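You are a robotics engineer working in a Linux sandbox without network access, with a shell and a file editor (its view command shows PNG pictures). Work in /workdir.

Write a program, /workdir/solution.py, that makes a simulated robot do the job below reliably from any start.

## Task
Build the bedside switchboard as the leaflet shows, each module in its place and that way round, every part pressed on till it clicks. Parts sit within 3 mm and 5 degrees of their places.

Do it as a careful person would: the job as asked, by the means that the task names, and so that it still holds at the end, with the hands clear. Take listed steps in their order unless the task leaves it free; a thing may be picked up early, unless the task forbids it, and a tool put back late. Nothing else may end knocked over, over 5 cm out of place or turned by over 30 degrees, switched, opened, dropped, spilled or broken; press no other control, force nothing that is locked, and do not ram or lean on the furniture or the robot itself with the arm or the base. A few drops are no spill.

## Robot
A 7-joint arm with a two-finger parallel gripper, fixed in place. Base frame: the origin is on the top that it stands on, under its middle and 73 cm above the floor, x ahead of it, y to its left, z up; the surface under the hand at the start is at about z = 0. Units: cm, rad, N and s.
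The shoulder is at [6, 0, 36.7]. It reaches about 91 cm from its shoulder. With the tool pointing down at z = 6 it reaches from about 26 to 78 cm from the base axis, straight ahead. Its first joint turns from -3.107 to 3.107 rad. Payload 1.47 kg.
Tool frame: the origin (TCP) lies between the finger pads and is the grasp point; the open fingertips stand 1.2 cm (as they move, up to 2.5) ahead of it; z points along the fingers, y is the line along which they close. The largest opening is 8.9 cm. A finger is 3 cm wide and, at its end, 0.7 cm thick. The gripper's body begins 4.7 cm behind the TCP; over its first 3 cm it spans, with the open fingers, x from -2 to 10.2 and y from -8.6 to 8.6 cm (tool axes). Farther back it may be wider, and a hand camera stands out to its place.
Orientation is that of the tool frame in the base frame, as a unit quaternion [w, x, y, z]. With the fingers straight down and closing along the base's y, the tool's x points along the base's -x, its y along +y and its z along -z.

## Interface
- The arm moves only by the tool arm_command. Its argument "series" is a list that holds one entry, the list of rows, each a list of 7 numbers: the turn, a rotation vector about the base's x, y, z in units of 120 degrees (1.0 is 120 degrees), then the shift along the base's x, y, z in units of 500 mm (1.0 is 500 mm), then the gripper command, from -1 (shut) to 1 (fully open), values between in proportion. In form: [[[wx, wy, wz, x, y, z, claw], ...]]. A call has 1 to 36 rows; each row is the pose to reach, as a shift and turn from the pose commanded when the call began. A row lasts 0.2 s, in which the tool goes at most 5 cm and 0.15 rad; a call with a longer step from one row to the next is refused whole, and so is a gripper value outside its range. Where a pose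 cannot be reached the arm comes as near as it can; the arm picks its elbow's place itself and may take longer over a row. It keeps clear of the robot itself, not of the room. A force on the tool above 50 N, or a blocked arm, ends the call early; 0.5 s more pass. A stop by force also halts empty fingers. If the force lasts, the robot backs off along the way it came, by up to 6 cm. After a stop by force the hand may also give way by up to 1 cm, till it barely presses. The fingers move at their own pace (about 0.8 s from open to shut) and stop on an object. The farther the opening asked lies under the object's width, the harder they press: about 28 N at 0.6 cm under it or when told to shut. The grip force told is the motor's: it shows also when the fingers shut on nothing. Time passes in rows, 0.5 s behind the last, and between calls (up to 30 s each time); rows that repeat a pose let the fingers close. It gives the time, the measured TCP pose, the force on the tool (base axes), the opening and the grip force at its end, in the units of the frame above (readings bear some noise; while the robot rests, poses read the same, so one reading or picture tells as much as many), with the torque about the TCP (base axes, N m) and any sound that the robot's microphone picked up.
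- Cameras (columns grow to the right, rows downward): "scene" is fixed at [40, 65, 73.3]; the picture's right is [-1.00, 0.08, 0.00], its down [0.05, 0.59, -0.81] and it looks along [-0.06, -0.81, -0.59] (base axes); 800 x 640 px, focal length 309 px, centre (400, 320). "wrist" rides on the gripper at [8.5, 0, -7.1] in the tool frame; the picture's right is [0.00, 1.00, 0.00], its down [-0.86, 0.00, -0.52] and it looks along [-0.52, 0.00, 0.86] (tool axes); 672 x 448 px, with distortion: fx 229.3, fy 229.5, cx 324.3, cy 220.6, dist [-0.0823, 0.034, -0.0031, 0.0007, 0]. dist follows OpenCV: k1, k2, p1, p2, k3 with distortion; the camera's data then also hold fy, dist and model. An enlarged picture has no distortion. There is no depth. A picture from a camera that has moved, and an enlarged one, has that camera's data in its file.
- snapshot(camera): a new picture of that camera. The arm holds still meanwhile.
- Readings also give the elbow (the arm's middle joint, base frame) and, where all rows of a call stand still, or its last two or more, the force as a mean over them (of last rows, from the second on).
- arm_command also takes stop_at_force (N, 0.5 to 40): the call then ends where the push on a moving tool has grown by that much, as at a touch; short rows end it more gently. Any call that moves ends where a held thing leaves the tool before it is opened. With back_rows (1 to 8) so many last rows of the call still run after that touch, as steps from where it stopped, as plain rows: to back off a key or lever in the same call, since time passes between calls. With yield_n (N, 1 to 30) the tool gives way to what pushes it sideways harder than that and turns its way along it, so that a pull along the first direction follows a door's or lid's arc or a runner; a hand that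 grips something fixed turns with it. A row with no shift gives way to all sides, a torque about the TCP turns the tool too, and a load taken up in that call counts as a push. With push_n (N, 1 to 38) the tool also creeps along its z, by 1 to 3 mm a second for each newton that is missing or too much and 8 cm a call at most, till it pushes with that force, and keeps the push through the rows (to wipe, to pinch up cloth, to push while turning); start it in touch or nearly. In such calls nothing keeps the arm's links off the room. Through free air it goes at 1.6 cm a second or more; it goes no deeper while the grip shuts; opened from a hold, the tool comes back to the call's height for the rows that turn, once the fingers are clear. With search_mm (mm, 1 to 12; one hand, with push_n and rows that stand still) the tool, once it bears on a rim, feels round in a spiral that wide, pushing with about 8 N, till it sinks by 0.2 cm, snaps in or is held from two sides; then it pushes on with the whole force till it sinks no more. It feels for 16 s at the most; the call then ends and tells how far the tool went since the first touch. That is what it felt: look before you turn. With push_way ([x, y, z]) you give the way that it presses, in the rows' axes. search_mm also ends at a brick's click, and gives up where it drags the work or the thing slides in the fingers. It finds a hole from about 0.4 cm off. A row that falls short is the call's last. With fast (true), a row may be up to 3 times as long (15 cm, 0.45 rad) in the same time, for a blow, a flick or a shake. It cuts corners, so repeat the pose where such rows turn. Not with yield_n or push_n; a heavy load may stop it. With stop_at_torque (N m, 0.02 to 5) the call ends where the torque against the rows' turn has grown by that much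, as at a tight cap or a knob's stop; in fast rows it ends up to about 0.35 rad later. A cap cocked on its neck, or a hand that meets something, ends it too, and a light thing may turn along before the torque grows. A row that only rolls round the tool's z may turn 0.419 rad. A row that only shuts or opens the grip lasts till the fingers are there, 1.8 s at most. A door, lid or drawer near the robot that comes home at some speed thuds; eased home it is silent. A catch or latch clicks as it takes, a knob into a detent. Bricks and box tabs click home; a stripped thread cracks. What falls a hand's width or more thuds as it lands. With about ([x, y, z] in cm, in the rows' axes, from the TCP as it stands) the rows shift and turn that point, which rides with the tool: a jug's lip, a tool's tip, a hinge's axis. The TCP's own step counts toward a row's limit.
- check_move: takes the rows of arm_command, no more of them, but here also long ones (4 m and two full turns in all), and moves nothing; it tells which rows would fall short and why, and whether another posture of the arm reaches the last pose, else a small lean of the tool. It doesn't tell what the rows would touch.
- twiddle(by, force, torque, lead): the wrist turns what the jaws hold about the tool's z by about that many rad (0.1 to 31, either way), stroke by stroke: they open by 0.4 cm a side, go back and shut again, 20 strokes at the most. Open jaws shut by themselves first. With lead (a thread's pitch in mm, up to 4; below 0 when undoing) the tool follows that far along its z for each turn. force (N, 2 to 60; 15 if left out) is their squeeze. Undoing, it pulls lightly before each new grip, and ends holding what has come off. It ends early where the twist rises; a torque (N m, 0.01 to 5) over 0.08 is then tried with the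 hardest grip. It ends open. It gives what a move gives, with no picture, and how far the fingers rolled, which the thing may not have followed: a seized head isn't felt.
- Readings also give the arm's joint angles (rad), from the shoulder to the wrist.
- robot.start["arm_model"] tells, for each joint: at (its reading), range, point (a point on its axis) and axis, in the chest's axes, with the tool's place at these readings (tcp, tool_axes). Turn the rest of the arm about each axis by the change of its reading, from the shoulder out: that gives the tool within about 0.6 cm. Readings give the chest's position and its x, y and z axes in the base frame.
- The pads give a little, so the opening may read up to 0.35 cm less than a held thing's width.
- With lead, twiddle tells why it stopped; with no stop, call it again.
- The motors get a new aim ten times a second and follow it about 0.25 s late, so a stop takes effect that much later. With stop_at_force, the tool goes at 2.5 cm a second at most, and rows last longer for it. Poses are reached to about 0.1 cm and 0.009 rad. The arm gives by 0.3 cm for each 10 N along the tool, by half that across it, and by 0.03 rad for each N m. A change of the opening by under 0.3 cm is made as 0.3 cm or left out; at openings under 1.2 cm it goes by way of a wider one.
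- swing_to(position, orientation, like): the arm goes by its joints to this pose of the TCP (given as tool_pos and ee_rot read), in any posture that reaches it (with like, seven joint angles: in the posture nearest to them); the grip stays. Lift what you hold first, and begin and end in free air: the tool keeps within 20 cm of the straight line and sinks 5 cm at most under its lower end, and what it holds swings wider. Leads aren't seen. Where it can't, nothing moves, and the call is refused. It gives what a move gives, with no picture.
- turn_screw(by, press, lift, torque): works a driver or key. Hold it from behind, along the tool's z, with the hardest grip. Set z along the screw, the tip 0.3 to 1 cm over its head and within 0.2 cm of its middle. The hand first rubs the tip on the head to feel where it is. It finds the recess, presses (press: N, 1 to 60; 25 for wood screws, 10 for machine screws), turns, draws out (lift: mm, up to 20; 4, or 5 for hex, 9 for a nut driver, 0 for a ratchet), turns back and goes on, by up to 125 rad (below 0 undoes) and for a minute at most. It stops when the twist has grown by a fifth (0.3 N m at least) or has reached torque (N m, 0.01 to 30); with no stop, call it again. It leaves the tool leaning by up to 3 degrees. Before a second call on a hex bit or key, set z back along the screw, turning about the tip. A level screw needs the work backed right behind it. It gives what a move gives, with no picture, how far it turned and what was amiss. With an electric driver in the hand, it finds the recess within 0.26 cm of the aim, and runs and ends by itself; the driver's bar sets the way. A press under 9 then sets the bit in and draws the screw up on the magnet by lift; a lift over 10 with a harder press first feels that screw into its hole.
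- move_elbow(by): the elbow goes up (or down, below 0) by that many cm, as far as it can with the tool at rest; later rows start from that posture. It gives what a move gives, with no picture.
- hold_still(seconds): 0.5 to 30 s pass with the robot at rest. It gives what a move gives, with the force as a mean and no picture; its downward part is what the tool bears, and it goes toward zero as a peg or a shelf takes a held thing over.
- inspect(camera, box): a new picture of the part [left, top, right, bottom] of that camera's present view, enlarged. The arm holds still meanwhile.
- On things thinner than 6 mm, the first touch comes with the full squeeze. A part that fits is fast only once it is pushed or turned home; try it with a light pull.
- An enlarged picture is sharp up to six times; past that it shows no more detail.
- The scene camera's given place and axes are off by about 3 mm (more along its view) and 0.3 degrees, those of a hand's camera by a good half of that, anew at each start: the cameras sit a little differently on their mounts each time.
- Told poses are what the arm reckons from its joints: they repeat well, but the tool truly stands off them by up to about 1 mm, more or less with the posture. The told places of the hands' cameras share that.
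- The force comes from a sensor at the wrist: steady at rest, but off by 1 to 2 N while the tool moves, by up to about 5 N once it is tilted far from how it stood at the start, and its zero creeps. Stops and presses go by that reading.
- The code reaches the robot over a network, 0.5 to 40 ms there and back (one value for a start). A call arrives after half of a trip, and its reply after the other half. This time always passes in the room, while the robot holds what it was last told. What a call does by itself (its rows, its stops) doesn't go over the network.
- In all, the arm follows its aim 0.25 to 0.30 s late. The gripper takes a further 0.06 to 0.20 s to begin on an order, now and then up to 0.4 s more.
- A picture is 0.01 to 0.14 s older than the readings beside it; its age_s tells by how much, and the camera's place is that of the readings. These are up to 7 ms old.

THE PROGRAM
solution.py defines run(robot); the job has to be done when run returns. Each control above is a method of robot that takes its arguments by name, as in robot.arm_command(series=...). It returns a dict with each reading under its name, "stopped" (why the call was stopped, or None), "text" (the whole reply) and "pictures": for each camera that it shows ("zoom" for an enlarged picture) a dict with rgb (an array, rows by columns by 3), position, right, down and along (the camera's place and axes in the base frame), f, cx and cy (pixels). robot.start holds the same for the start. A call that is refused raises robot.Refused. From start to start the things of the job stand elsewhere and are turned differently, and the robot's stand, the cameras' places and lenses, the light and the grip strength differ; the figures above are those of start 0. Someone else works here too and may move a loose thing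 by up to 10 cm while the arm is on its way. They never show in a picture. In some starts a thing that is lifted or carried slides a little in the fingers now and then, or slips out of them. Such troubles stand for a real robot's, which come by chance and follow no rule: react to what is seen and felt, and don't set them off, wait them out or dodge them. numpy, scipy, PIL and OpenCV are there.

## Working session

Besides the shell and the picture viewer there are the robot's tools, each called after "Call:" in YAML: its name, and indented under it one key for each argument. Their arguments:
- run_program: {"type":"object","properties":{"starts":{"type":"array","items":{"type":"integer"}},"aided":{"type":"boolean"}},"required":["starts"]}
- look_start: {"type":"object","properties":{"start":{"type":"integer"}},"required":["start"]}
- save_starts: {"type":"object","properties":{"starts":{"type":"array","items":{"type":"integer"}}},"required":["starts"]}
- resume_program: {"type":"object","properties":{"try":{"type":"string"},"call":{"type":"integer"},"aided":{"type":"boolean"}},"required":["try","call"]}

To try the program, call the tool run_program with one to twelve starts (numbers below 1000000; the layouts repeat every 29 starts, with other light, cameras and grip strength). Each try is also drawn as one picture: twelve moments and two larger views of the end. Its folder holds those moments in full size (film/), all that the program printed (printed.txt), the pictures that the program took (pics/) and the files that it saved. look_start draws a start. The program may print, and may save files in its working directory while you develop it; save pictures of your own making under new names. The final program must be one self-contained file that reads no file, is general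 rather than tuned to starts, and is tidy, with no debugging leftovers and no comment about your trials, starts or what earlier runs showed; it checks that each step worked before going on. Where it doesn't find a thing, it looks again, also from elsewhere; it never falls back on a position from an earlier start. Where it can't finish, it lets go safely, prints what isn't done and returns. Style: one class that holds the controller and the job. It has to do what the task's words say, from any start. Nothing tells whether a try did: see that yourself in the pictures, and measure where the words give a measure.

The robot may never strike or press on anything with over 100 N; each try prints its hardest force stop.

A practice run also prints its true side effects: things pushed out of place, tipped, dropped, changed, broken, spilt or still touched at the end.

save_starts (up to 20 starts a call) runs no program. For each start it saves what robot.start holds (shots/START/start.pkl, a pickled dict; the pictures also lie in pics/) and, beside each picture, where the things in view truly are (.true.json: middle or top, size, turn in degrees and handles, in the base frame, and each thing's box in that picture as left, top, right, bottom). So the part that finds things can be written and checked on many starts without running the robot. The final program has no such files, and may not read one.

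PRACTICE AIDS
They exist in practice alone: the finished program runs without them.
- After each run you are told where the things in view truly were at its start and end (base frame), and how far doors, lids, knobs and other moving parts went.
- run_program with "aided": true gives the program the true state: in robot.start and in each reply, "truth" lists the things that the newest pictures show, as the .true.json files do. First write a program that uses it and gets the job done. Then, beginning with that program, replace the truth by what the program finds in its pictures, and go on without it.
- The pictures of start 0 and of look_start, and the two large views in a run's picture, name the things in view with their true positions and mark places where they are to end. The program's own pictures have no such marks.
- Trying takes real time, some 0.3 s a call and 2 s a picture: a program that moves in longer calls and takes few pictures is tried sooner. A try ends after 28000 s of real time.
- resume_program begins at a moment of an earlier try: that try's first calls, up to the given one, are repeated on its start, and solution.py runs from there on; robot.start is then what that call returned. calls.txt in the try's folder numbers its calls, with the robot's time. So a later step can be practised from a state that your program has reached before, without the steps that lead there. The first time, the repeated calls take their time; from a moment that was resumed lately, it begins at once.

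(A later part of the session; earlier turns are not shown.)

Call:
run_program:
  starts: [132,135,136,137,139,140,143,144,154,171]

```text
start 132: the program ran to its end; ended at 857 s after 523 calls; force stops 0; side effects: none; picture: runs/034_start132/film.png
truly, at the start (base frame, cm): grid frame middle [57.4, -25.1, 2.4], turned 106.0 degrees; indicator module middle [61.3, -41.1, 2.8], turned 111.0 degrees; white switch module middle [55.1, -45.8, 2.8], turned 105.0 degrees; white switch module middle [18.5, -46.5, 3.5], turned 180.0 degrees; white switch module middle [5.4, -52.5, 2.1], turned -84.0 degrees; white switch module middle [23.7, -47.8, 2.8], turned -92.0 degrees; dimmer module middle [34.5, -47.1, 2.8], turned 113.0 degrees; fan regulator module middle [48.0, -42.3, 2.8], turned -47.0 degrees; three-pin module middle [11.7, -46.0, 3.4], turned 66.0 degrees; red switch module middle [-0.5, -44.8, 2.8], turned -31.0 degrees; charger module middle [73.7, -38.7, 2.0], turned 18.0 degrees; blank module middle [42.5, -46.5, 3.4], turned 180.0 degrees; cover plate middle [3.5, -30.5, 2.5], turned 180.0 degrees; small knob middle [22.6, -15.9, 0.9], turned -58.0 degrees; small knob middle [39.9, -14.7, 0.8], turned -179.0 degrees; surface case middle [30.5, -33.0, 4.5], turned 180.0 degrees
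truly, at the end (base frame, cm): grid frame middle [30.4, -32.9, 6.6], turned -180.0 degrees; indicator module middle [36.2, -36.5, 6.9], turned 0.0 degrees; white switch module middle [31.6, -36.5, 6.9], turned 0.0 degrees; white switch module middle [33.9, -36.5, 6.9], turned 180.0 degrees; white switch module middle [29.3, -36.5, 6.9], turned 0.0 degrees; white switch module middle [29.3, -29.5, 6.9], turned -179.0 degrees; dimmer module middle [27.0, -36.5, 7.3], turned 0.0 degrees; fan regulator module middle [24.7, -36.5, 7.3], turned 180.0 degrees; three-pin module middle [35.0, -29.4, 6.8], turned -180.0 degrees; red switch module middle [31.6, -29.5, 6.9], turned 0.0 degrees; charger module middle [27.0, -29.5, 6.8], turned 1.0 degrees; blank module middle [24.7, -29.5, 6.8], turned 180.0 degrees; cover plate middle [30.4, -32.9, 7.5], turned 180.0 degrees; small knob middle [27.0, -36.5, 9.2], turned -155.0 degrees; small knob middle [24.7, -36.5, 9.2], turned 54.0 degrees; surface case middle [30.4, -32.9, 4.5], turned 180.0 degrees
the switchboard is built

start 135: the program ran to its end; ended at 876 s after 541 calls; force stops 0; side effects: none; picture: runs/034_start135/film.png
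truly, at the start (base frame, cm): grid frame middle [25.1, 41.2, 2.4], turned -70.0 degrees; indicator module middle [49.1, 49.5, 2.8], turned -93.0 degrees; white switch module middle [42.9, 45.0, 2.8], turned -44.0 degrees; white switch module middle [46.5, 3.5, 3.5], turned -90.0 degrees; white switch module middle [41.8, -28.4, 1.1], turned -131.0 degrees; white switch module middle [44.5, 21.3, 2.8], turned 8.0 degrees; dimmer module middle [48.7, 13.4, 2.8], turned 34.0 degrees; fan regulator module middle [47.7, 29.3, 2.8], turned -101.0 degrees; three-pin module middle [45.9, -4.7, 3.4], turned 161.0 degrees; red switch module middle [52.5, -24.4, 1.9], turned -11.0 degrees; charger module middle [44.0, 58.0, 2.1], turned 96.0 degrees; blank module middle [39.4, 33.6, 2.8], turned -15.0 degrees; cover plate middle [30.5, -11.5, 2.5], turned -90.0 degrees; small knob middle [19.8, 22.8, 2.5], turned 150.0 degrees; small knob middle [21.1, 7.9, 2.5], turned -127.0 degrees; orange sprayer head middle [64.0, -10.9, 62.4], turned -90.0 degrees
truly, at the end (base frame, cm): grid frame middle [33.0, 15.5, 6.6], turned -90.0 degrees; indicator module middle [36.5, 21.3, 6.9], turned -90.0 degrees; white switch module middle [36.5, 16.7, 6.9], turned -91.0 degrees; white switch module middle [36.5, 19.0, 6.9], turned -91.0 degrees; white switch module middle [36.5, 14.4, 6.9], turned -90.0 degrees; white switch module middle [29.5, 14.4, 6.9], turned -90.0 degrees; dimmer module middle [36.5, 12.0, 7.3], turned 90.0 degrees; fan regulator module middle [36.4, 9.8, 7.3], turned -90.0 degrees; three-pin module middle [29.5, 20.1, 6.8], turned -91.0 degrees; red switch module middle [29.5, 16.7, 6.9], turned -91.0 degrees; charger module middle [29.5, 12.1, 6.8], turned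 -90.0 degrees; blank module middle [29.5, 9.8, 6.8], turned -90.0 degrees; cover plate middle [33.0, 15.5, 7.5], turned -90.0 degrees; small knob middle [36.4, 9.8, 9.2], turned 69.0 degrees; small knob middle [36.4, 12.0, 9.2], turned -70.0 degrees; surface case middle [33.0, 15.5, 4.5], turned -90.0 degrees
the charger slipped out of the fingers
the switchboard is built

start 136: the program ran to its end; ended at 897 s after 529 calls; force stops 0; side effects: none; picture: runs/034_start136/film.png
truly, at the start (base frame, cm): grid frame middle [21.8, 34.7, 2.4], turned 106.0 degrees; indicator module middle [47.2, 51.0, 1.8], turned 111.0 degrees; white switch module middle [46.5, 35.5, 3.5], turned -90.0 degrees; white switch module middle [47.8, -7.5, 2.8], turned -62.0 degrees; white switch module middle [45.5, -33.3, 2.8], turned 157.0 degrees; white switch module middle [45.5, 12.4, 2.8], turned -104.0 degrees; dimmer module middle [47.4, 2.1, 2.8], turned -176.0 degrees; fan regulator module middle [47.5, 24.5, 2.8], turned 178.0 degrees; three-pin module middle [42.8, -15.6, 3.4], turned 67.0 degrees; red switch module middle [52.6, -32.2, 2.1], turned 6.0 degrees; charger module middle [40.8, 39.7, 2.8], turned 2.0 degrees; blank module middle [41.6, 24.9, 2.8], turned 99.0 degrees; cover plate middle [30.5, -21.5, 2.5], turned -90.0 degrees; small knob middle [15.2, 16.8, 0.8], turned 80.0 degrees; small knob middle [20.4, 12.1, 2.5], turned -100.0 degrees; yellow tray middle [68.5, -14.5, 61.7], turned -90.0 degrees
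truly, at the end (base frame, cm): indicator module middle [36.5, 11.2, 6.9], turned 90.0 degrees; white switch module middle [36.5, 8.9, 6.9], turned -90.0 degrees; white switch module middle [36.5, 4.3, 6.9], turned -90.0 degrees; white switch module middle [29.5, 4.3, 6.9], turned -89.0 degrees; white switch module middle [36.5, 6.6, 6.9], turned -90.0 degrees; dimmer module middle [36.4, 2.0, 7.3], turned 90.0 degrees; fan regulator module middle [36.5, -0.3, 7.3], turned -90.0 degrees; three-pin module middle [29.5, 10.1, 6.8], turned -90.0 degrees; red switch module middle [29.5, 6.6, 6.9], turned -90.0 degrees; charger module middle [29.5, 2.0, 6.8], turned -90.0 degrees; blank module middle [29.5, -0.3, 6.8], turned 90.0 degrees; cover plate middle [33.0, 5.5, 7.5], turned -90.0 degrees; small knob middle [36.4, -0.3, 9.2], turned 20.0 degrees; small knob middle [36.4, 2.0, 9.2], turned -28.0 degrees; surface case middle [33.0, 5.5, 4.5], turned -90.0 degrees; electrics board middle [35.0, 5.5, 1.5], turned -90.0 degrees
the fan slipped out of the fingers
the switchboard is built

start 137: the program ran to its end; ended at 852 s after 516 calls; force stops 0; side effects: none; picture: runs/034_start137/film.png
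truly, at the start (base frame, cm): grid frame middle [19.1, 50.7, 2.2], turned 63.0 degrees; indicator module middle [44.3, 69.2, 1.8], turned 4.0 degrees; white switch module middle [45.8, 60.2, 2.8], turned -104.0 degrees; white switch module middle [46.5, 13.5, 3.5], turned -90.0 degrees; white switch module middle [43.1, -9.4, 2.8], turned -164.0 degrees; white switch module middle [47.4, 28.0, 2.8], turned 167.0 degrees; dimmer module middle [44.3, 18.7, 2.8], turned 90.0 degrees; fan regulator module middle [44.1, 42.6, 2.8], turned 129.0 degrees; three-pin module middle [46.5, 4.0, 3.4], turned -90.0 degrees; red switch module middle [42.8, -16.7, 2.2], turned -96.0 degrees; charger module middle [45.8, 53.5, 2.8], turned -77.0 degrees; blank module middle [36.7, 43.1, 2.8], turned -46.0 degrees; cover plate middle [30.5, -1.5, 2.5], turned -90.0 degrees; small knob middle [19.3, 35.7, 2.5], turned -120.0 degrees; small knob middle [17.2, 26.5, 0.8], turned 65.0 degrees; surface case middle [33.0, 25.5, 4.5], turned -90.0 degrees
truly, at the end (base frame, cm): indicator module middle [36.4, 31.2, 6.9], turned 90.0 degrees; white switch module middle [36.5, 26.6, 6.9], turned -90.0 degrees; white switch module middle [36.5, 28.9, 6.9], turned -90.0 degrees; white switch module middle [36.5, 24.3, 6.9], turned -90.0 degrees; white switch module middle [29.5, 24.3, 6.9], turned 90.0 degrees; dimmer module middle [36.5, 22.0, 7.3], turned 90.0 degrees; fan regulator module middle [36.5, 19.7, 7.3], turned 90.0 degrees; three-pin module middle [29.4, 30.0, 6.8], turned -90.0 degrees; red switch module middle [29.5, 26.6, 6.9], turned 90.0 degrees; charger module middle [29.5, 22.0, 6.8], turned -90.0 degrees; blank module middle [29.5, 19.7, 6.8], turned -90.0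 degrees; cover plate middle [33.0, 25.4, 7.5], turned 90.0 degrees; small knob middle [36.5, 22.0, 9.2], turned -171.0 degrees; small knob middle [36.5, 19.7, 9.2], turned -27.0 degrees; surface case middle [33.0, 25.4, 4.5], turned -90.0 degrees; electrics board middle [35.0, 25.5, 1.5], turned -90.0 degrees
the switchboard is built

start 139: the program ran to its end; ended at 968 s after 553 calls; force stops 0; side effects: none; picture: runs/034_start139/film.png
truly, at the start (base frame, cm): grid frame middle [14.2, 54.2, 2.4], turned -6.0 degrees; indicator module middle [36.7, 73.7, 1.9], turned 98.0 degrees; white switch module middle [38.8, 61.8, 2.8], turned 135.0 degrees; white switch module middle [31.1, 48.5, 2.8], turned -111.0 degrees; white switch module middle [38.5, -3.6, 2.8], turned -157.0 degrees; white switch module middle [39.7, 35.7, 2.8], turned -25.0 degrees; dimmer module middle [39.2, 29.0, 2.8], turned 80.0 degrees; fan regulator module middle [40.1, 43.8, 2.8], turned 149.0 degrees; three-pin module middle [39.1, 14.7, 3.4], turned 143.0 degrees; red switch module middle [38.4, -14.1, 1.1], turned 11.0 degrees; charger module middle [45.0, 55.5, 2.8], turned 5.0 degrees; blank module middle [39.9, 23.8, 2.8], turned -136.0 degrees; cover plate middle [25.5, 3.5, 2.5], turned -90.0 degrees; small knob middle [16.4, 26.5, 2.5], turned -160.0 degrees; small knob middle [14.4, 38.4, 2.5], turned 102.0 degrees; surface case middle [28.0, 30.5, 4.5], turned -90.0 degrees
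truly, at the end (base frame, cm): indicator module middle [31.4, 36.2, 6.9], turned -89.0 degrees; white switch module middle [31.5, 33.9, 6.9], turned 90.0 degrees; white switch module middle [24.4, 29.3, 6.9], turned 89.0 degrees; white switch module middle [31.5, 31.6, 6.9], turned -90.0 degrees; white switch module middle [31.4, 29.3, 6.9], turned -90.0 degrees; dimmer module middle [31.4, 27.0, 7.3], turned 90.0 degrees; fan regulator module middle [31.4, 24.7, 7.3], turned 90.0 degrees; three-pin module middle [24.4, 35.0, 6.8], turned -90.0 degrees; red switch module middle [24.4, 31.6, 6.9], turned 90.0 degrees; charger module middle [24.4, 27.0, 6.8], turned -91.0 degrees; blank module middle [24.4, 24.7, 6.8], turned -91.0 degrees; cover plate middle [27.9, 30.4, 7.5], turned -90.0 degrees; small knob middle [31.4, 24.7, 9.2], turned 106.0 degrees; small knob middle [31.4, 27.0, 9.2], turned 53.0 degrees; surface case middle [27.9, 30.4, 4.5], turned -90.0 degrees; electrics board middle [30.0, 30.5, 1.5], turned -90.0 degrees
the switchboard is built

start 140: the program ran to its end; ended at 988 s after 592 calls; force stops 0; side effects: none; picture: runs/034_start140/film.png
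truly, at the start (base frame, cm): grid frame middle [53.3, 21.6, 2.4], turned 154.0 degrees; indicator module middle [74.3, 14.5, 2.8], turned -12.0 degrees; white switch module middle [82.3, 15.9, 1.1], turned 23.0 degrees; white switch module middle [39.7, -26.3, 2.8], turned -132.0 degrees; white switch module middle [34.5, -39.7, 2.1], turned -39.0 degrees; white switch module middle [48.5, -14.8, 2.8], turned -121.0 degrees; dimmer module middle [44.1, -18.7, 2.8], turned 97.0 degrees; fan regulator module middle [58.1, -6.4, 2.8], turned -71.0 degrees; three-pin module middle [35.7, -30.1, 3.4], turned -135.0 degrees; red switch module middle [27.9, -43.0, 2.8], turned 80.0 degrees; charger module middle [67.9, 3.6, 2.8], turned 160.0 degrees; blank module middle [55.9, 1.4, 2.8], turned -60.0 degrees; cover plate middle [20.5, -22.6, 2.5], turned -135.0 degrees; small knob middle [42.3, 14.4, 2.5], turned -146.0 degrees; small knob middle [63.8, 6.1, 2.5], turned -44.0 degrees; yellow tray middle [52.3, -44.6, 61.7], turned -135.0 degrees
truly, at the end (base frame, cm): grid frame middle [41.3, -5.3, 6.6], turned -135.0 degrees; indicator module middle [47.9, -3.7, 6.9], turned 45.0 degrees; white switch module middle [46.2, -5.4, 6.9], turned 45.0 degrees; white switch module middle [38.0, -3.6, 6.9], turned -135.0 degrees; white switch module middle [44.6, -7.0, 6.9], turned 45.0 degrees; white switch module middle [43.0, -8.6, 6.9], turned -135.0 degrees; dimmer module middle [41.4, -10.2, 7.3], turned 45.0 degrees; fan regulator module middle [39.7, -11.8, 7.3], turned -135.0 degrees; three-pin module middle [42.1, 0.4, 6.8], turned -136.0 degrees; red switch module middle [39.7, -2.0, 6.9], turned 45.0 degrees; charger module middle [36.4, -5.3, 6.8],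 turned 45.0 degrees; blank module middle [34.8, -6.9, 6.8], turned -135.0 degrees; cover plate middle [41.3, -5.3, 7.5], turned -135.0 degrees; small knob middle [41.3, -10.2, 9.2], turned -177.0 degrees; small knob middle [39.7, -11.8, 9.2], turned -68.0 degrees; surface case middle [41.3, -5.3, 4.5], turned -135.0 degrees
the indicator is no longer where it was
the fan slipped out of the fingers
the switch slipped out of the fingers
the switch slipped out of the fingers
the switchboard is built

start 143: the program ran to its end; ended at 894 s after 539 calls; force stops 0; side effects: none; picture: runs/034_start143/film.png
truly, at the start (base frame, cm): grid frame middle [27.5, 31.7, 2.4], turned -44.0 degrees; indicator module middle [45.2, 38.8, 2.0], turned 97.0 degrees; white switch module middle [48.0, 27.7, 2.8], turned 73.0 degrees; white switch module middle [43.5, -17.4, 2.8], turned 175.0 degrees; white switch module middle [49.8, -36.2, 2.8], turned -22.0 degrees; white switch module middle [46.3, 5.8, 2.8], turned 69.0 degrees; dimmer module middle [46.3, -9.5, 2.8], turned 111.0 degrees; fan regulator module middle [29.0, 9.4, 2.8], turned 103.0 degrees; three-pin module middle [47.0, -24.4, 3.4], turned -172.0 degrees; red switch module middle [47.2, -48.1, 1.1], turned -82.0 degrees; charger module middle [44.0, 19.6, 2.8], turned -17.0 degrees; blank module middle [38.5, 9.0, 2.8], turned 73.0 degrees; cover plate middle [30.5, -31.5, 2.5], turned -90.0 degrees; small knob middle [22.4, 9.4, 2.5], turned -7.0 degrees; small knob middle [17.4, 11.9, 0.9], turned -91.0 degrees; switchboard leaflet middle [63.4, -3.7, 13.3], turned -90.0 degrees
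truly, at the end (base frame, cm): indicator module middle [36.5, 1.3, 6.9], turned 90.0 degrees; white switch module middle [36.5, -1.0, 6.9], turned 90.0 degrees; white switch module middle [36.5, -3.3, 6.9], turned 90.0 degrees; white switch module middle [36.5, -5.6, 6.9], turned 90.0 degrees; white switch module middle [29.5, -5.6, 6.9], turned 90.0 degrees; dimmer module middle [36.4, -7.9, 7.3], turned -90.0 degrees; fan regulator module middle [36.5, -10.2, 7.3], turned 90.0 degrees; three-pin module middle [29.4, 0.1, 6.8], turned -90.0 degrees; red switch module middle [29.5, -3.4, 6.9], turned -90.0 degrees; charger module middle [29.4, -7.9, 6.8], turned -90.0 degrees; blank module middle [29.5, -10.2, 6.8], turned 90.0 degrees; cover plate middle [32.9, -4.5, 7.5], turned -90.0 degrees; small knob middle [36.4, -7.9, 9.2], turned -129.0 degrees; small knob middle [36.5, -10.2, 9.2], turned -159.0 degrees; surface case middle [32.9, -4.5, 4.5], turned -90.0 degrees; electrics board middle [35.0, -4.5, 1.5], turned -90.0 degrees
the switchboard is built

start 144: the program ran to its end; ended at 684 s after 435 calls; force stops 0; side effects: none; picture: runs/034_start144/film.png
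truly, at the start (base frame, cm): grid frame middle [52.3, 29.8, 2.4], turned 116.0 degrees; indicator module middle [77.3, 19.0, 2.8], turned 27.0 degrees; white switch module middle [66.2, 10.2, 2.8], turned -139.0 degrees; white switch module middle [34.5, -18.7, 2.8], turned 89.0 degrees; white switch module middle [28.4, -34.9, 2.8], turned -71.0 degrees; white switch module middle [55.2, -3.5, 3.5], turned -135.0 degrees; dimmer module middle [50.9, -7.8, 3.9], turned -135.0 degrees; fan regulator module middle [54.1, 8.9, 2.8], turned -137.0 degrees; three-pin module middle [47.1, -12.9, 3.4], turned 23.0 degrees; red switch module middle [14.1, -34.0, 1.8], turned -123.0 degrees; charger module middle [76.2, 6.3, 1.7], turned -24.0 degrees; blank module middle [59.4, 0.7, 3.4], turned -135.0 degrees; cover plate middle [20.5, -15.6, 2.5], turned -135.0 degrees; small knob middle [40.5, 16.7, 2.5], turned 130.0 degrees; small knob middle [26.9, 1.4, 2.5], turned -143.0 degrees; surface case middle [41.4, 1.8, 4.5], turned -135.0 degrees
truly, at the end (base frame, cm): grid frame middle [41.3, 1.8, 6.6], turned -135.0 degrees; indicator module middle [47.8, 3.3, 6.9], turned 45.0 degrees; white switch module middle [44.6, 0.1, 6.9], turned 45.0 degrees; white switch module middle [38.0, 3.4, 6.9], turned 45.0 degrees; white switch module middle [43.0, -1.5, 6.9], turned 46.0 degrees; white switch module middle [46.2, 1.7, 6.9], turned -135.0 degrees; dimmer module middle [41.3, -3.2, 7.3], turned -135.0 degrees; fan regulator module middle [39.7, -4.8, 7.3], turned -135.0 degrees; three-pin module middle [42.0, 7.5, 6.8], turned -135.0 degrees; red switch module middle [39.6, 5.0, 7.0], turned -134.0 degrees; charger module middle [36.4, 1.8, 6.8], turned 46.0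 degrees; blank module middle [34.8, 0.1, 6.8], turned -135.0 degrees; cover plate middle [41.3, 1.8, 7.5], turned -135.0 degrees; small knob middle [39.7, -4.8, 9.2], turned 68.0 degrees; small knob middle [41.3, -3.2, 9.2], turned -130.0 degrees; surface case middle [41.3, 1.8, 4.5], turned -135.0 degrees
the switchboard is built

start 154: the program ran to its end; ended at 1010 s after 551 calls; force stops 0; side effects: none; picture: runs/034_start154/film.png
truly, at the start (base frame, cm): grid frame middle [11.3, 31.4, 2.4], turned -28.0 degrees; indicator module middle [18.6, 43.4, 2.3], turned 140.0 degrees; white switch module middle [26.5, 43.8, 2.8], turned 160.0 degrees; white switch module middle [55.0, 13.2, 2.8], turned 174.0 degrees; white switch module middle [79.6, -15.3, 2.1], turned -45.0 degrees; white switch module middle [46.0, 19.8, 3.5], turned -45.0 degrees; dimmer module middle [35.8, 20.6, 2.8], turned 165.0 degrees; fan regulator module middle [37.5, 28.3, 3.9], turned -45.0 degrees; three-pin module middle [62.2, -1.6, 3.4], turned -59.0 degrees; red switch module middle [78.7, -2.7, 1.8], turned 63.0 degrees; charger module middle [33.2, 32.5, 3.4], turned -45.0 degrees; blank module middle [41.7, 24.0, 3.4], turned -45.0 degrees; cover plate middle [58.0, -14.8, 2.5], turned -45.0 degrees; small knob middle [16.3, 8.6, 0.9], turned 145.0 degrees; small knob middle [33.5, -5.7, 2.5], turned 3.0 degrees; surface case middle [40.7, 6.0, 4.5], turned -45.0 degrees
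truly, at the end (base frame, cm): indicator module middle [39.0, 12.5, 6.9], turned -45.0 degrees; white switch module middle [38.9, 2.7, 6.9], turned 135.0 degrees; white switch module middle [43.9, 7.7, 6.9], turned 135.0 degrees; white switch module middle [42.3, 9.3, 6.9], turned -45.0 degrees; white switch module middle [40.6, 10.9, 6.9], turned -45.0 degrees; dimmer module middle [45.5, 6.0, 7.3], turned 135.0 degrees; fan regulator module middle [47.1, 4.4, 7.3], turned -45.0 degrees; three-pin module middle [34.9, 6.8, 6.8], turned -45.0 degrees; red switch module middle [37.3, 4.3, 6.9], turned -45.0 degrees; charger module middle [40.6, 1.1, 6.8], turned -45.0 degrees; blank module middle [42.2, -0.5, 6.8], turned -45.0 degrees; cover plate middle [40.6, 6.0, 7.5], turned -45.0 degrees; small knob middle [47.1, 4.4, 9.2], turned 134.0 degrees; small knob middle [45.5, 6.0, 9.2], turned 61.0 degrees; surface case middle [40.6, 6.0, 4.5], turned -45.0 degrees; electrics board middle [42.1, 7.4, 1.5], turned -45.0 degrees
the dimmer slipped out of the fingers
the switchboard is built

start 171: the program ran to its end; ended at 815 s after 497 calls; force stops 0; side effects: none; picture: runs/034_start171/film.png
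truly, at the start (base frame, cm): grid frame middle [17.3, 25.4, 2.4], turned 46.0 degrees; indicator module middle [19.1, 46.5, 1.1], turned 25.0 degrees; white switch module middle [29.2, 41.7, 2.8], turned -146.0 degrees; white switch module middle [54.5, 9.1, 2.8], turned -150.0 degrees; white switch module middle [78.6, -17.0, 1.9], turned -53.0 degrees; white switch module middle [28.2, 17.9, 2.8], turned -60.0 degrees; dimmer module middle [47.1, 17.8, 2.8], turned 140.0 degrees; fan regulator module middle [33.4, 22.8, 2.8], turned 146.0 degrees; three-pin module middle [63.1, -1.1, 3.4], turned 22.0 degrees; red switch module middle [79.4, -8.7, 2.8], turned -42.0 degrees; charger module middle [10.7, 41.4, 1.1], turned 119.0 degrees; blank module middle [38.3, 27.5, 2.8], turned 114.0 degrees; cover plate middle [58.0, -14.8, 2.5], turned -45.0 degrees; small knob middle [32.0, 32.0, 2.5], turned -91.0 degrees; small knob middle [38.3, -10.5, 2.5], turned 146.0 degrees; green cloth middle [30.4, 53.5, 1.9], its own corners [[32.2, 55.1, 0.1], [38.7, 50.3, 3.1], [28.1, 47.4, 0.2], [26.1, 63.2, 0.1]], 22% lying open
truly, at the end (base frame, cm): indicator module middle [39.0, 12.6, 6.9], turned 135.0 degrees; white switch module middle [42.2, 9.3, 6.9], turned 135.0 degrees; white switch module middle [38.9, 2.7, 6.9], turned -45.0 degrees; white switch module middle [40.6, 10.9, 6.9], turned 135.0 degrees; white switch module middle [43.9, 7.7, 6.9], turned -45.0 degrees; dimmer module middle [45.5, 6.0, 7.3], turned 135.0 degrees; fan regulator module middle [47.1, 4.4, 7.3], turned 135.0 degrees; three-pin module middle [34.8, 6.8, 6.8], turned -45.0 degrees; red switch module middle [37.3, 4.4, 6.9], turned -45.0 degrees; charger module middle [40.5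, 1.1, 6.8], turned 135.0 degrees; blank module middle [42.2, -0.5, 6.8], turned -45.0 degrees; cover plate middle [40.6, 6.0, 7.5], turned -45.0 degrees; small knob middle [45.5, 6.0, 9.2], turned -120.0 degrees; small knob middle [47.1, 4.4, 9.2], turned -165.0 degrees; surface case middle [40.6, 6.0, 4.5], turned -45.0 degrees; electrics board middle [42.1, 7.4, 1.5], turned -45.0 degrees
the switchboard is built
```

```bash
cd /workdir/dev; cat > t_end.py <<'EOF'
import numpy as np
# case x,y,yaw ; then (x,y,z,yaw) of indicator, 4 switches, dimmer, fan, socket, red, charger, blank, cover, 2 knobs
D={132:"30.4 -32.9 180|36.2 -36.5 6.9 0|31.6 -36.5 6.9 0|33.9 -36.5 6.9 180|29.3 -36.5 6.9 0|29.3 -29.5 6.9 -179|27 -36.5 7.3 0|24.7 -36.5 7.3 180|35 -29.4 6.8 -180|31.6 -29.5 6.9 0|27 -29.5 6.8 1|24.7 -29.5 6.8 180|30.4 -32.9 7.5 180|27 -36.5 9.2 0|24.7 -36.5 9.2 0",
135:"33 15.5 -90|36.5 21.3 6.9 -90|36.5 16.7 6.9 -91|36.5 19 6.9 -91|36.5 14.4 6.9 -90|29.5 14.4 6.9 -90|36.5 12 7.3 90|36.4 9.8 7.3 -90|29.5 20.1 6.8 -91|29.5 16.7 6.9 -91|29.5 12.1 6.8 -90|29.5 9.8 6.8 -90|33 15.5 7.5 -90|36.4 9.8 9.2 0|36.4 12 9.2 0",
136:"33 5.5 -90|36.5 11.2 6.9 90|36.5 8.9 6.9 -90|36.5 4.3 6.9 -90|29.5 4.3 6.9 -89|36.5 6.6 6.9 -90|36.4 2 7.3 90|36.5 -.3 7.3 -90|29.5 10.1 6.8 -90|29.5 6.6 6.9 -90|29.5 2 6.8 -90|29.5 -.3 6.8 90|33 5.5 7.5 -90|36.4 -.3 9.2 0|36.4 2 9.2 0",
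137:"33 25.4 -90|36.4 31.2 6.9 90|36.5 26.6 6.9 -90|36.5 28.9 6.9 -90|36.5 24.3 6.9 -90|29.5 24.3 6.9 90|36.5 22 7.3 90|36.5 19.7 7.3 90|29.4 30 6.8 -90|29.5 26.6 6.9 90|29.5 22 6.8 -90|29.5 19.7 6.8 -90|33 25.4 7.5 90|36.5 22 9.2 0|36.5 19.7 9.2 0",
139:"27.9 30.4 -90|31.4 36.2 6.9 -89|31.5 33.9 6.9 90|24.4 29.3 6.9 89|31.5 31.6 6.9 -90|31.4 29.3 6.9 -90|31.4 27 7.3 90|31.4 24.7 7.3 90|24.4 35 6.8 -90|24.4 31.6 6.9 90|24.4 27 6.8 -91|24.4 24.7 6.8 -91|27.9 30.4 7.5 -90|31.4 24.7 9.2 0|31.4 27 9.2 0",
140:"41.3 -5.3 -135|47.9 -3.7 6.9 45|46.2 -5.4 6.9 45|38 -3.6 6.9 -135|44.6 -7 6.9 45|43 -8.6 6.9 -135|41.4 -10.2 7.3 45|39.7 -11.8 7.3 -135|42.1 .4 6.8 -136|39.7 -2 6.9 45|36.4 -5.3 6.8 45|34.8 -6.9 6.8 -135|41.3 -5.3 7.5 -135|41.3 -10.2 9.2 0|39.7 -11.8 9.2 0",
143:"32.9 -4.5 -90|36.5 1.3 6.9 90|36.5 -1 6.9 90|36.5 -3.3 6.9 90|36.5 -5.6 6.9 90|29.5 -5.6 6.9 90|36.4 -7.9 7.3 -90|36.5 -10.2 7.3 90|29.4 .1 6.8 -90|29.5 -3.4 6.9 -90|29.4 -7.9 6.8 -90|29.5 -10.2 6.8 90|32.9 -4.5 7.5 -90|36.4 -7.9 9.2 0|36.5 -10.2 9.2 0",
144:"41.3 1.8 -135|47.8 3.3 6.9 45|44.6 .1 6.9 45|38 3.4 6.9 45|43 -1.5 6.9 46|46.2 1.7 6.9 -135|41.3 -3.2 7.3 -135|39.7 -4.8 7.3 -135|42 7.5 6.8 -135|39.6 5 7 -134|36.4 1.8 6.8 46|34.8 .1 6.8 -135|41.3 1.8 7.5 -135|39.7 -4.8 9.2 0|41.3 -3.2 9.2 0",
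154:"40.6 6 -45|39 12.5 6.9 -45|38.9 2.7 6.9 135|43.9 7.7 6.9 135|42.3 9.3 6.9 -45|40.6 10.9 6.9 -45|45.5 6 7.3 135|47.1 4.4 7.3 -45|34.9 6.8 6.8 -45|37.3 4.3 6.9 -45|40.6 1.1 6.8 -45|42.2 -.5 6.8 -45|40.6 6 7.5 -45|47.1 4.4 9.2 0|45.5 6 9.2 0",
171:"40.6 6 -45|39 12.6 6.9 135|42.2 9.3 6.9 135|38.9 2.7 6.9 -45|40.6 10.9 6.9 135|43.9 7.7 6.9 -45|45.5 6 7.3 135|47.1 4.4 7.3 135|34.8 6.8 6.8 -45|37.3 4.4 6.9 -45|40.5 1.1 6.8 135|42.2 -.5 6.8 -45|40.6 6 7.5 -45|45.5 6 9.2 0|47.1 4.4 9.2 0"}
P=2.3; sw=[(-1.5*P,3.5),(-.5*P,3.5),(.5*P,3.5),(.5*P,-3.5)]; kn=[(1.5*P,3.5),(2.5*P,3.5)]
want=[([(-2.5*P,3.5)],6.9)]+[(sw,6.9)]*4+[([kn[0]],7.3),([kn[1]],7.3),([(-2*P,-3.5)],6.8),([(-.5*P,-3.5)],6.9),([(1.5*P,-3.5)],6.8),([(2.5*P,-3.5)],6.8),([(0,0)],7.5),(kn,9.2),(kn,9.2)]
for n,s in D.items():
    r=[np.array(x.split(),float) for x in s.split('|')]; a=np.radians(r[0][2]); R=np.array([[np.cos(a),np.sin(a)],[-np.sin(a),np.cos(a)]]); e=[];y=[]
    for i,(p,(c,z)) in enumerate(zip(r[1:],want)):
        l=R@(p[:2]-r[0][:2]); e.append(np.hypot(min(np.linalg.norm(l-k) for k in c),p[2]-z)); m=360 if i==7 else 180
        if i<12: y.append(abs((p[3]-r[0][2]+m/2)%m-m/2))
    print(n,'worst mm',round(10*max(e),1),'worst deg',max(y))
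EOF
python3 t_end.py; cd /workdir; md5sum solution.py dev/final_b.py runs/034_start171/solution.py; ls runs/034_start171/film | tail -4; python3 - <<'EOF'
import cv2,numpy as np
ims=[cv2.imread(f'/workdir/runs/034_start{n}/film.png')[600:,640:] for n in (132,135,136,137,139,140,143,144,154,171)]
ims=[cv2.resize(i,(480,300),interpolation=cv2.INTER_AREA) for i in ims]+[np.zeros((300,480,3),np.uint8)]*2
cv2.imwrite('/tmp/ends.jpg',np.vstack([np.hstack(ims[i:i+3]) for i in range(0,12,3)]))
EOF
```

```text
132 worst mm 1.1 worst deg 1.0
135 worst mm 1.1 worst deg 1.0
136 worst mm 1.1 worst deg 1.0
137 worst mm 1.1 worst deg 0.0
139 worst mm 1.1 worst deg 1.0
140 worst mm 0.7 worst deg 1.0
143 worst mm 1.1 worst deg 0.0
144 worst mm 1.4 worst deg 1.0
154 worst mm 0.4 worst deg 0.0
171 worst mm 0.8 worst deg 0.0
0f0c98fdc1d7bee61a56e05a8c7f84f9  solution.py
0f0c98fdc1d7bee61a56e05a8c7f84f9  dev/final_b.py
0f0c98fdc1d7bee61a56e05a8c7f84f9  runs/034_start171/solution.py
08_427s.png
09_530s.png
10_727s.png
11_815s.png
```

View /workdir/runs/034_start171/film.png

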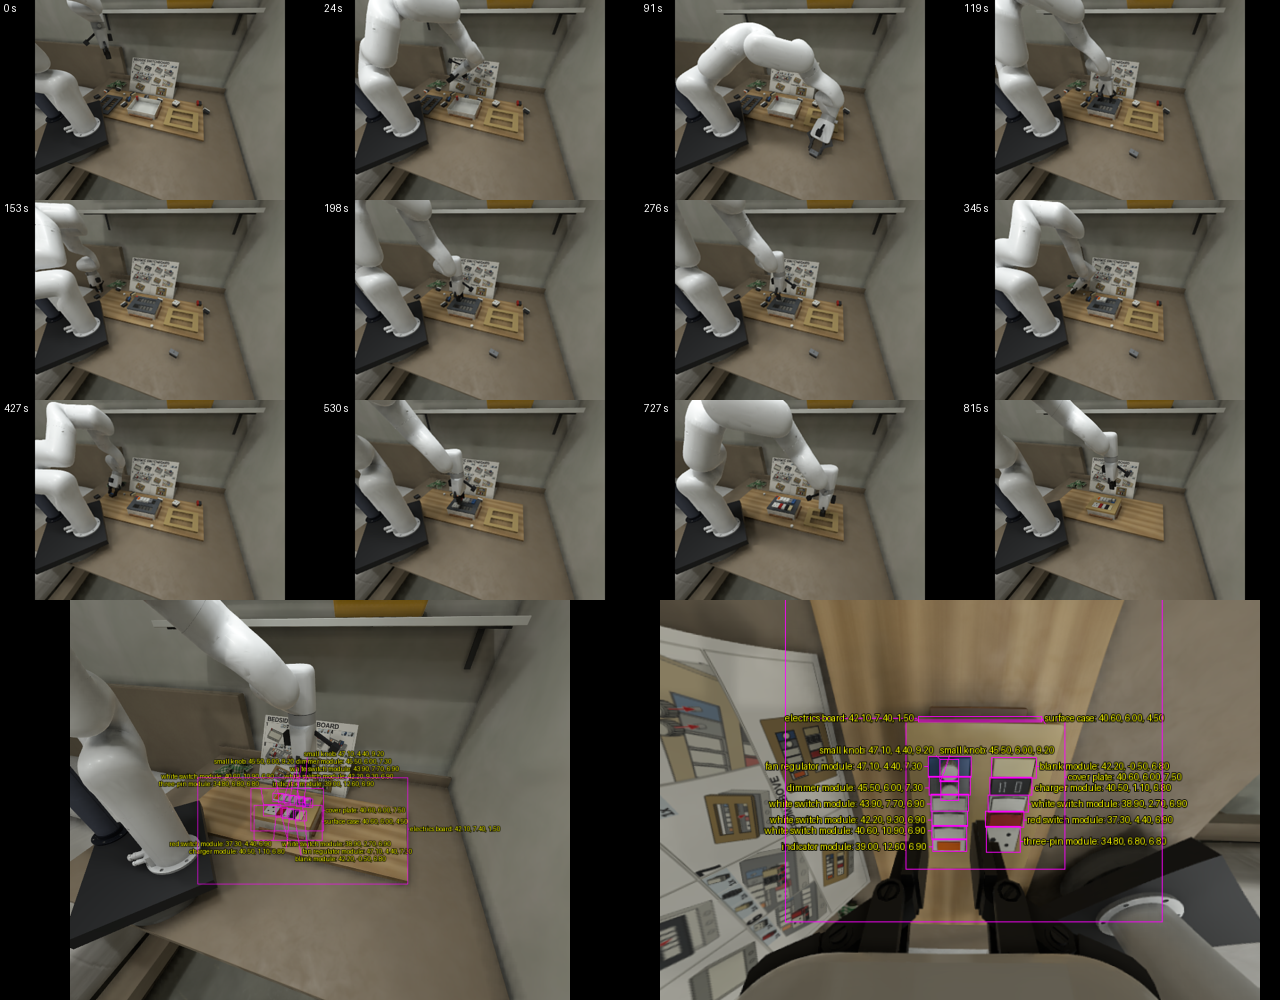

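View /tmp/ends.jpg

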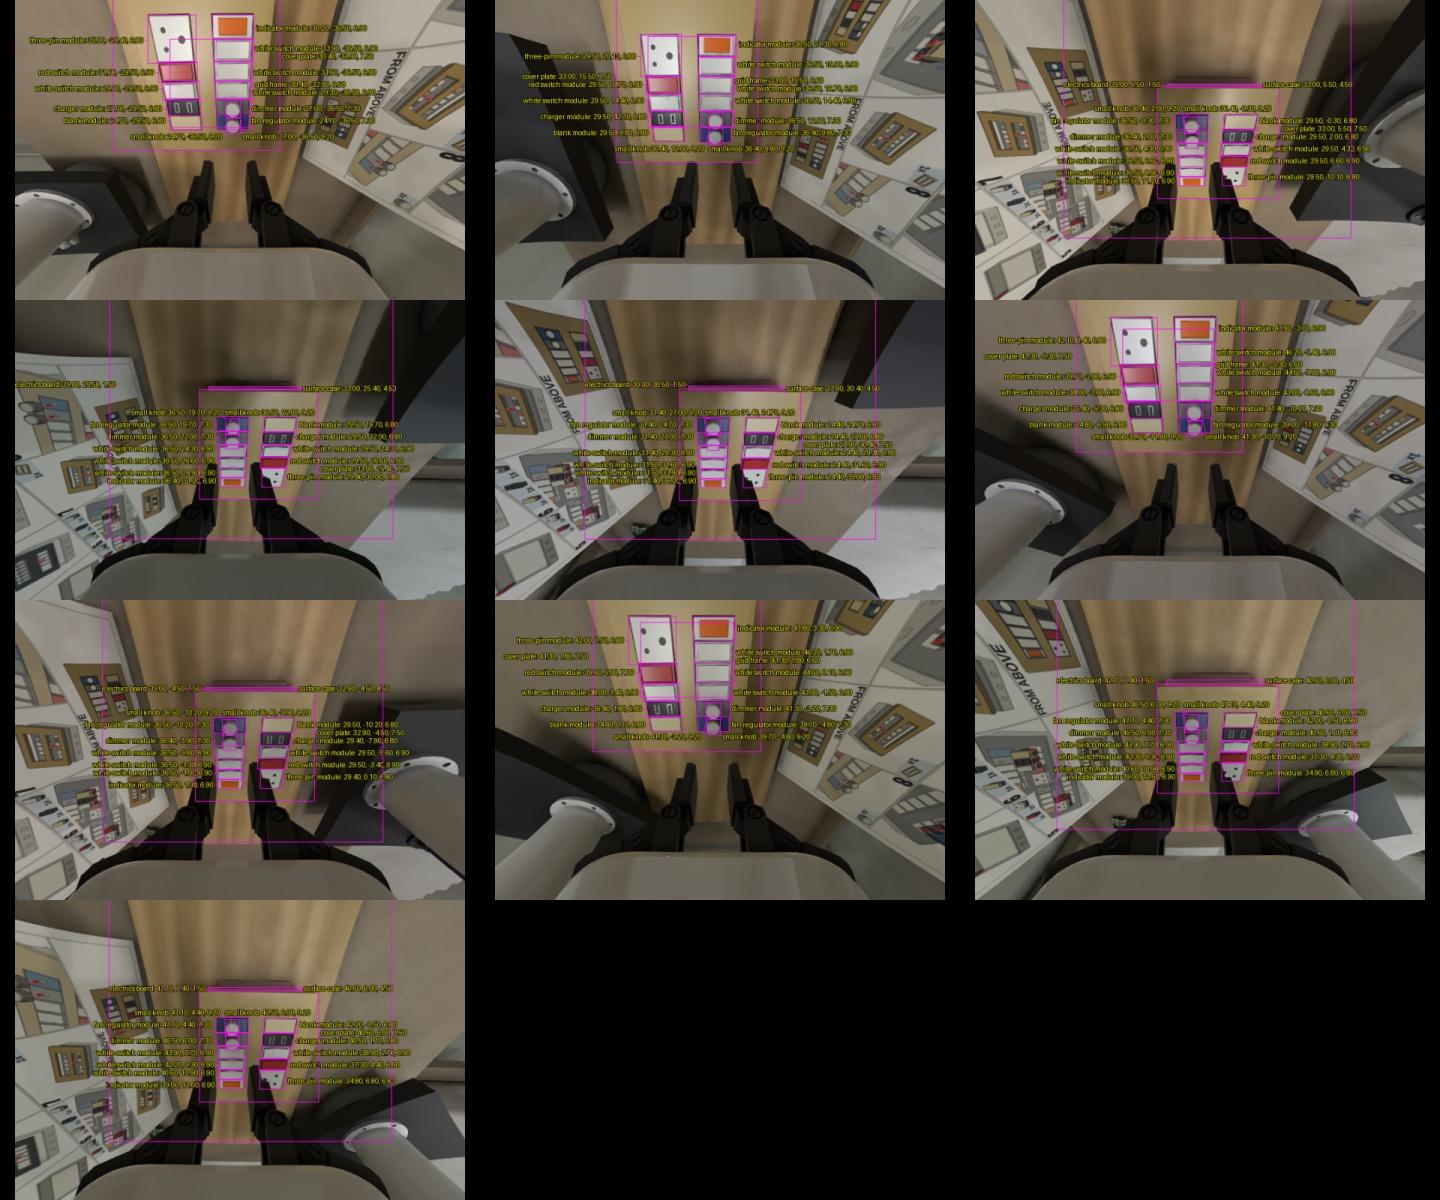

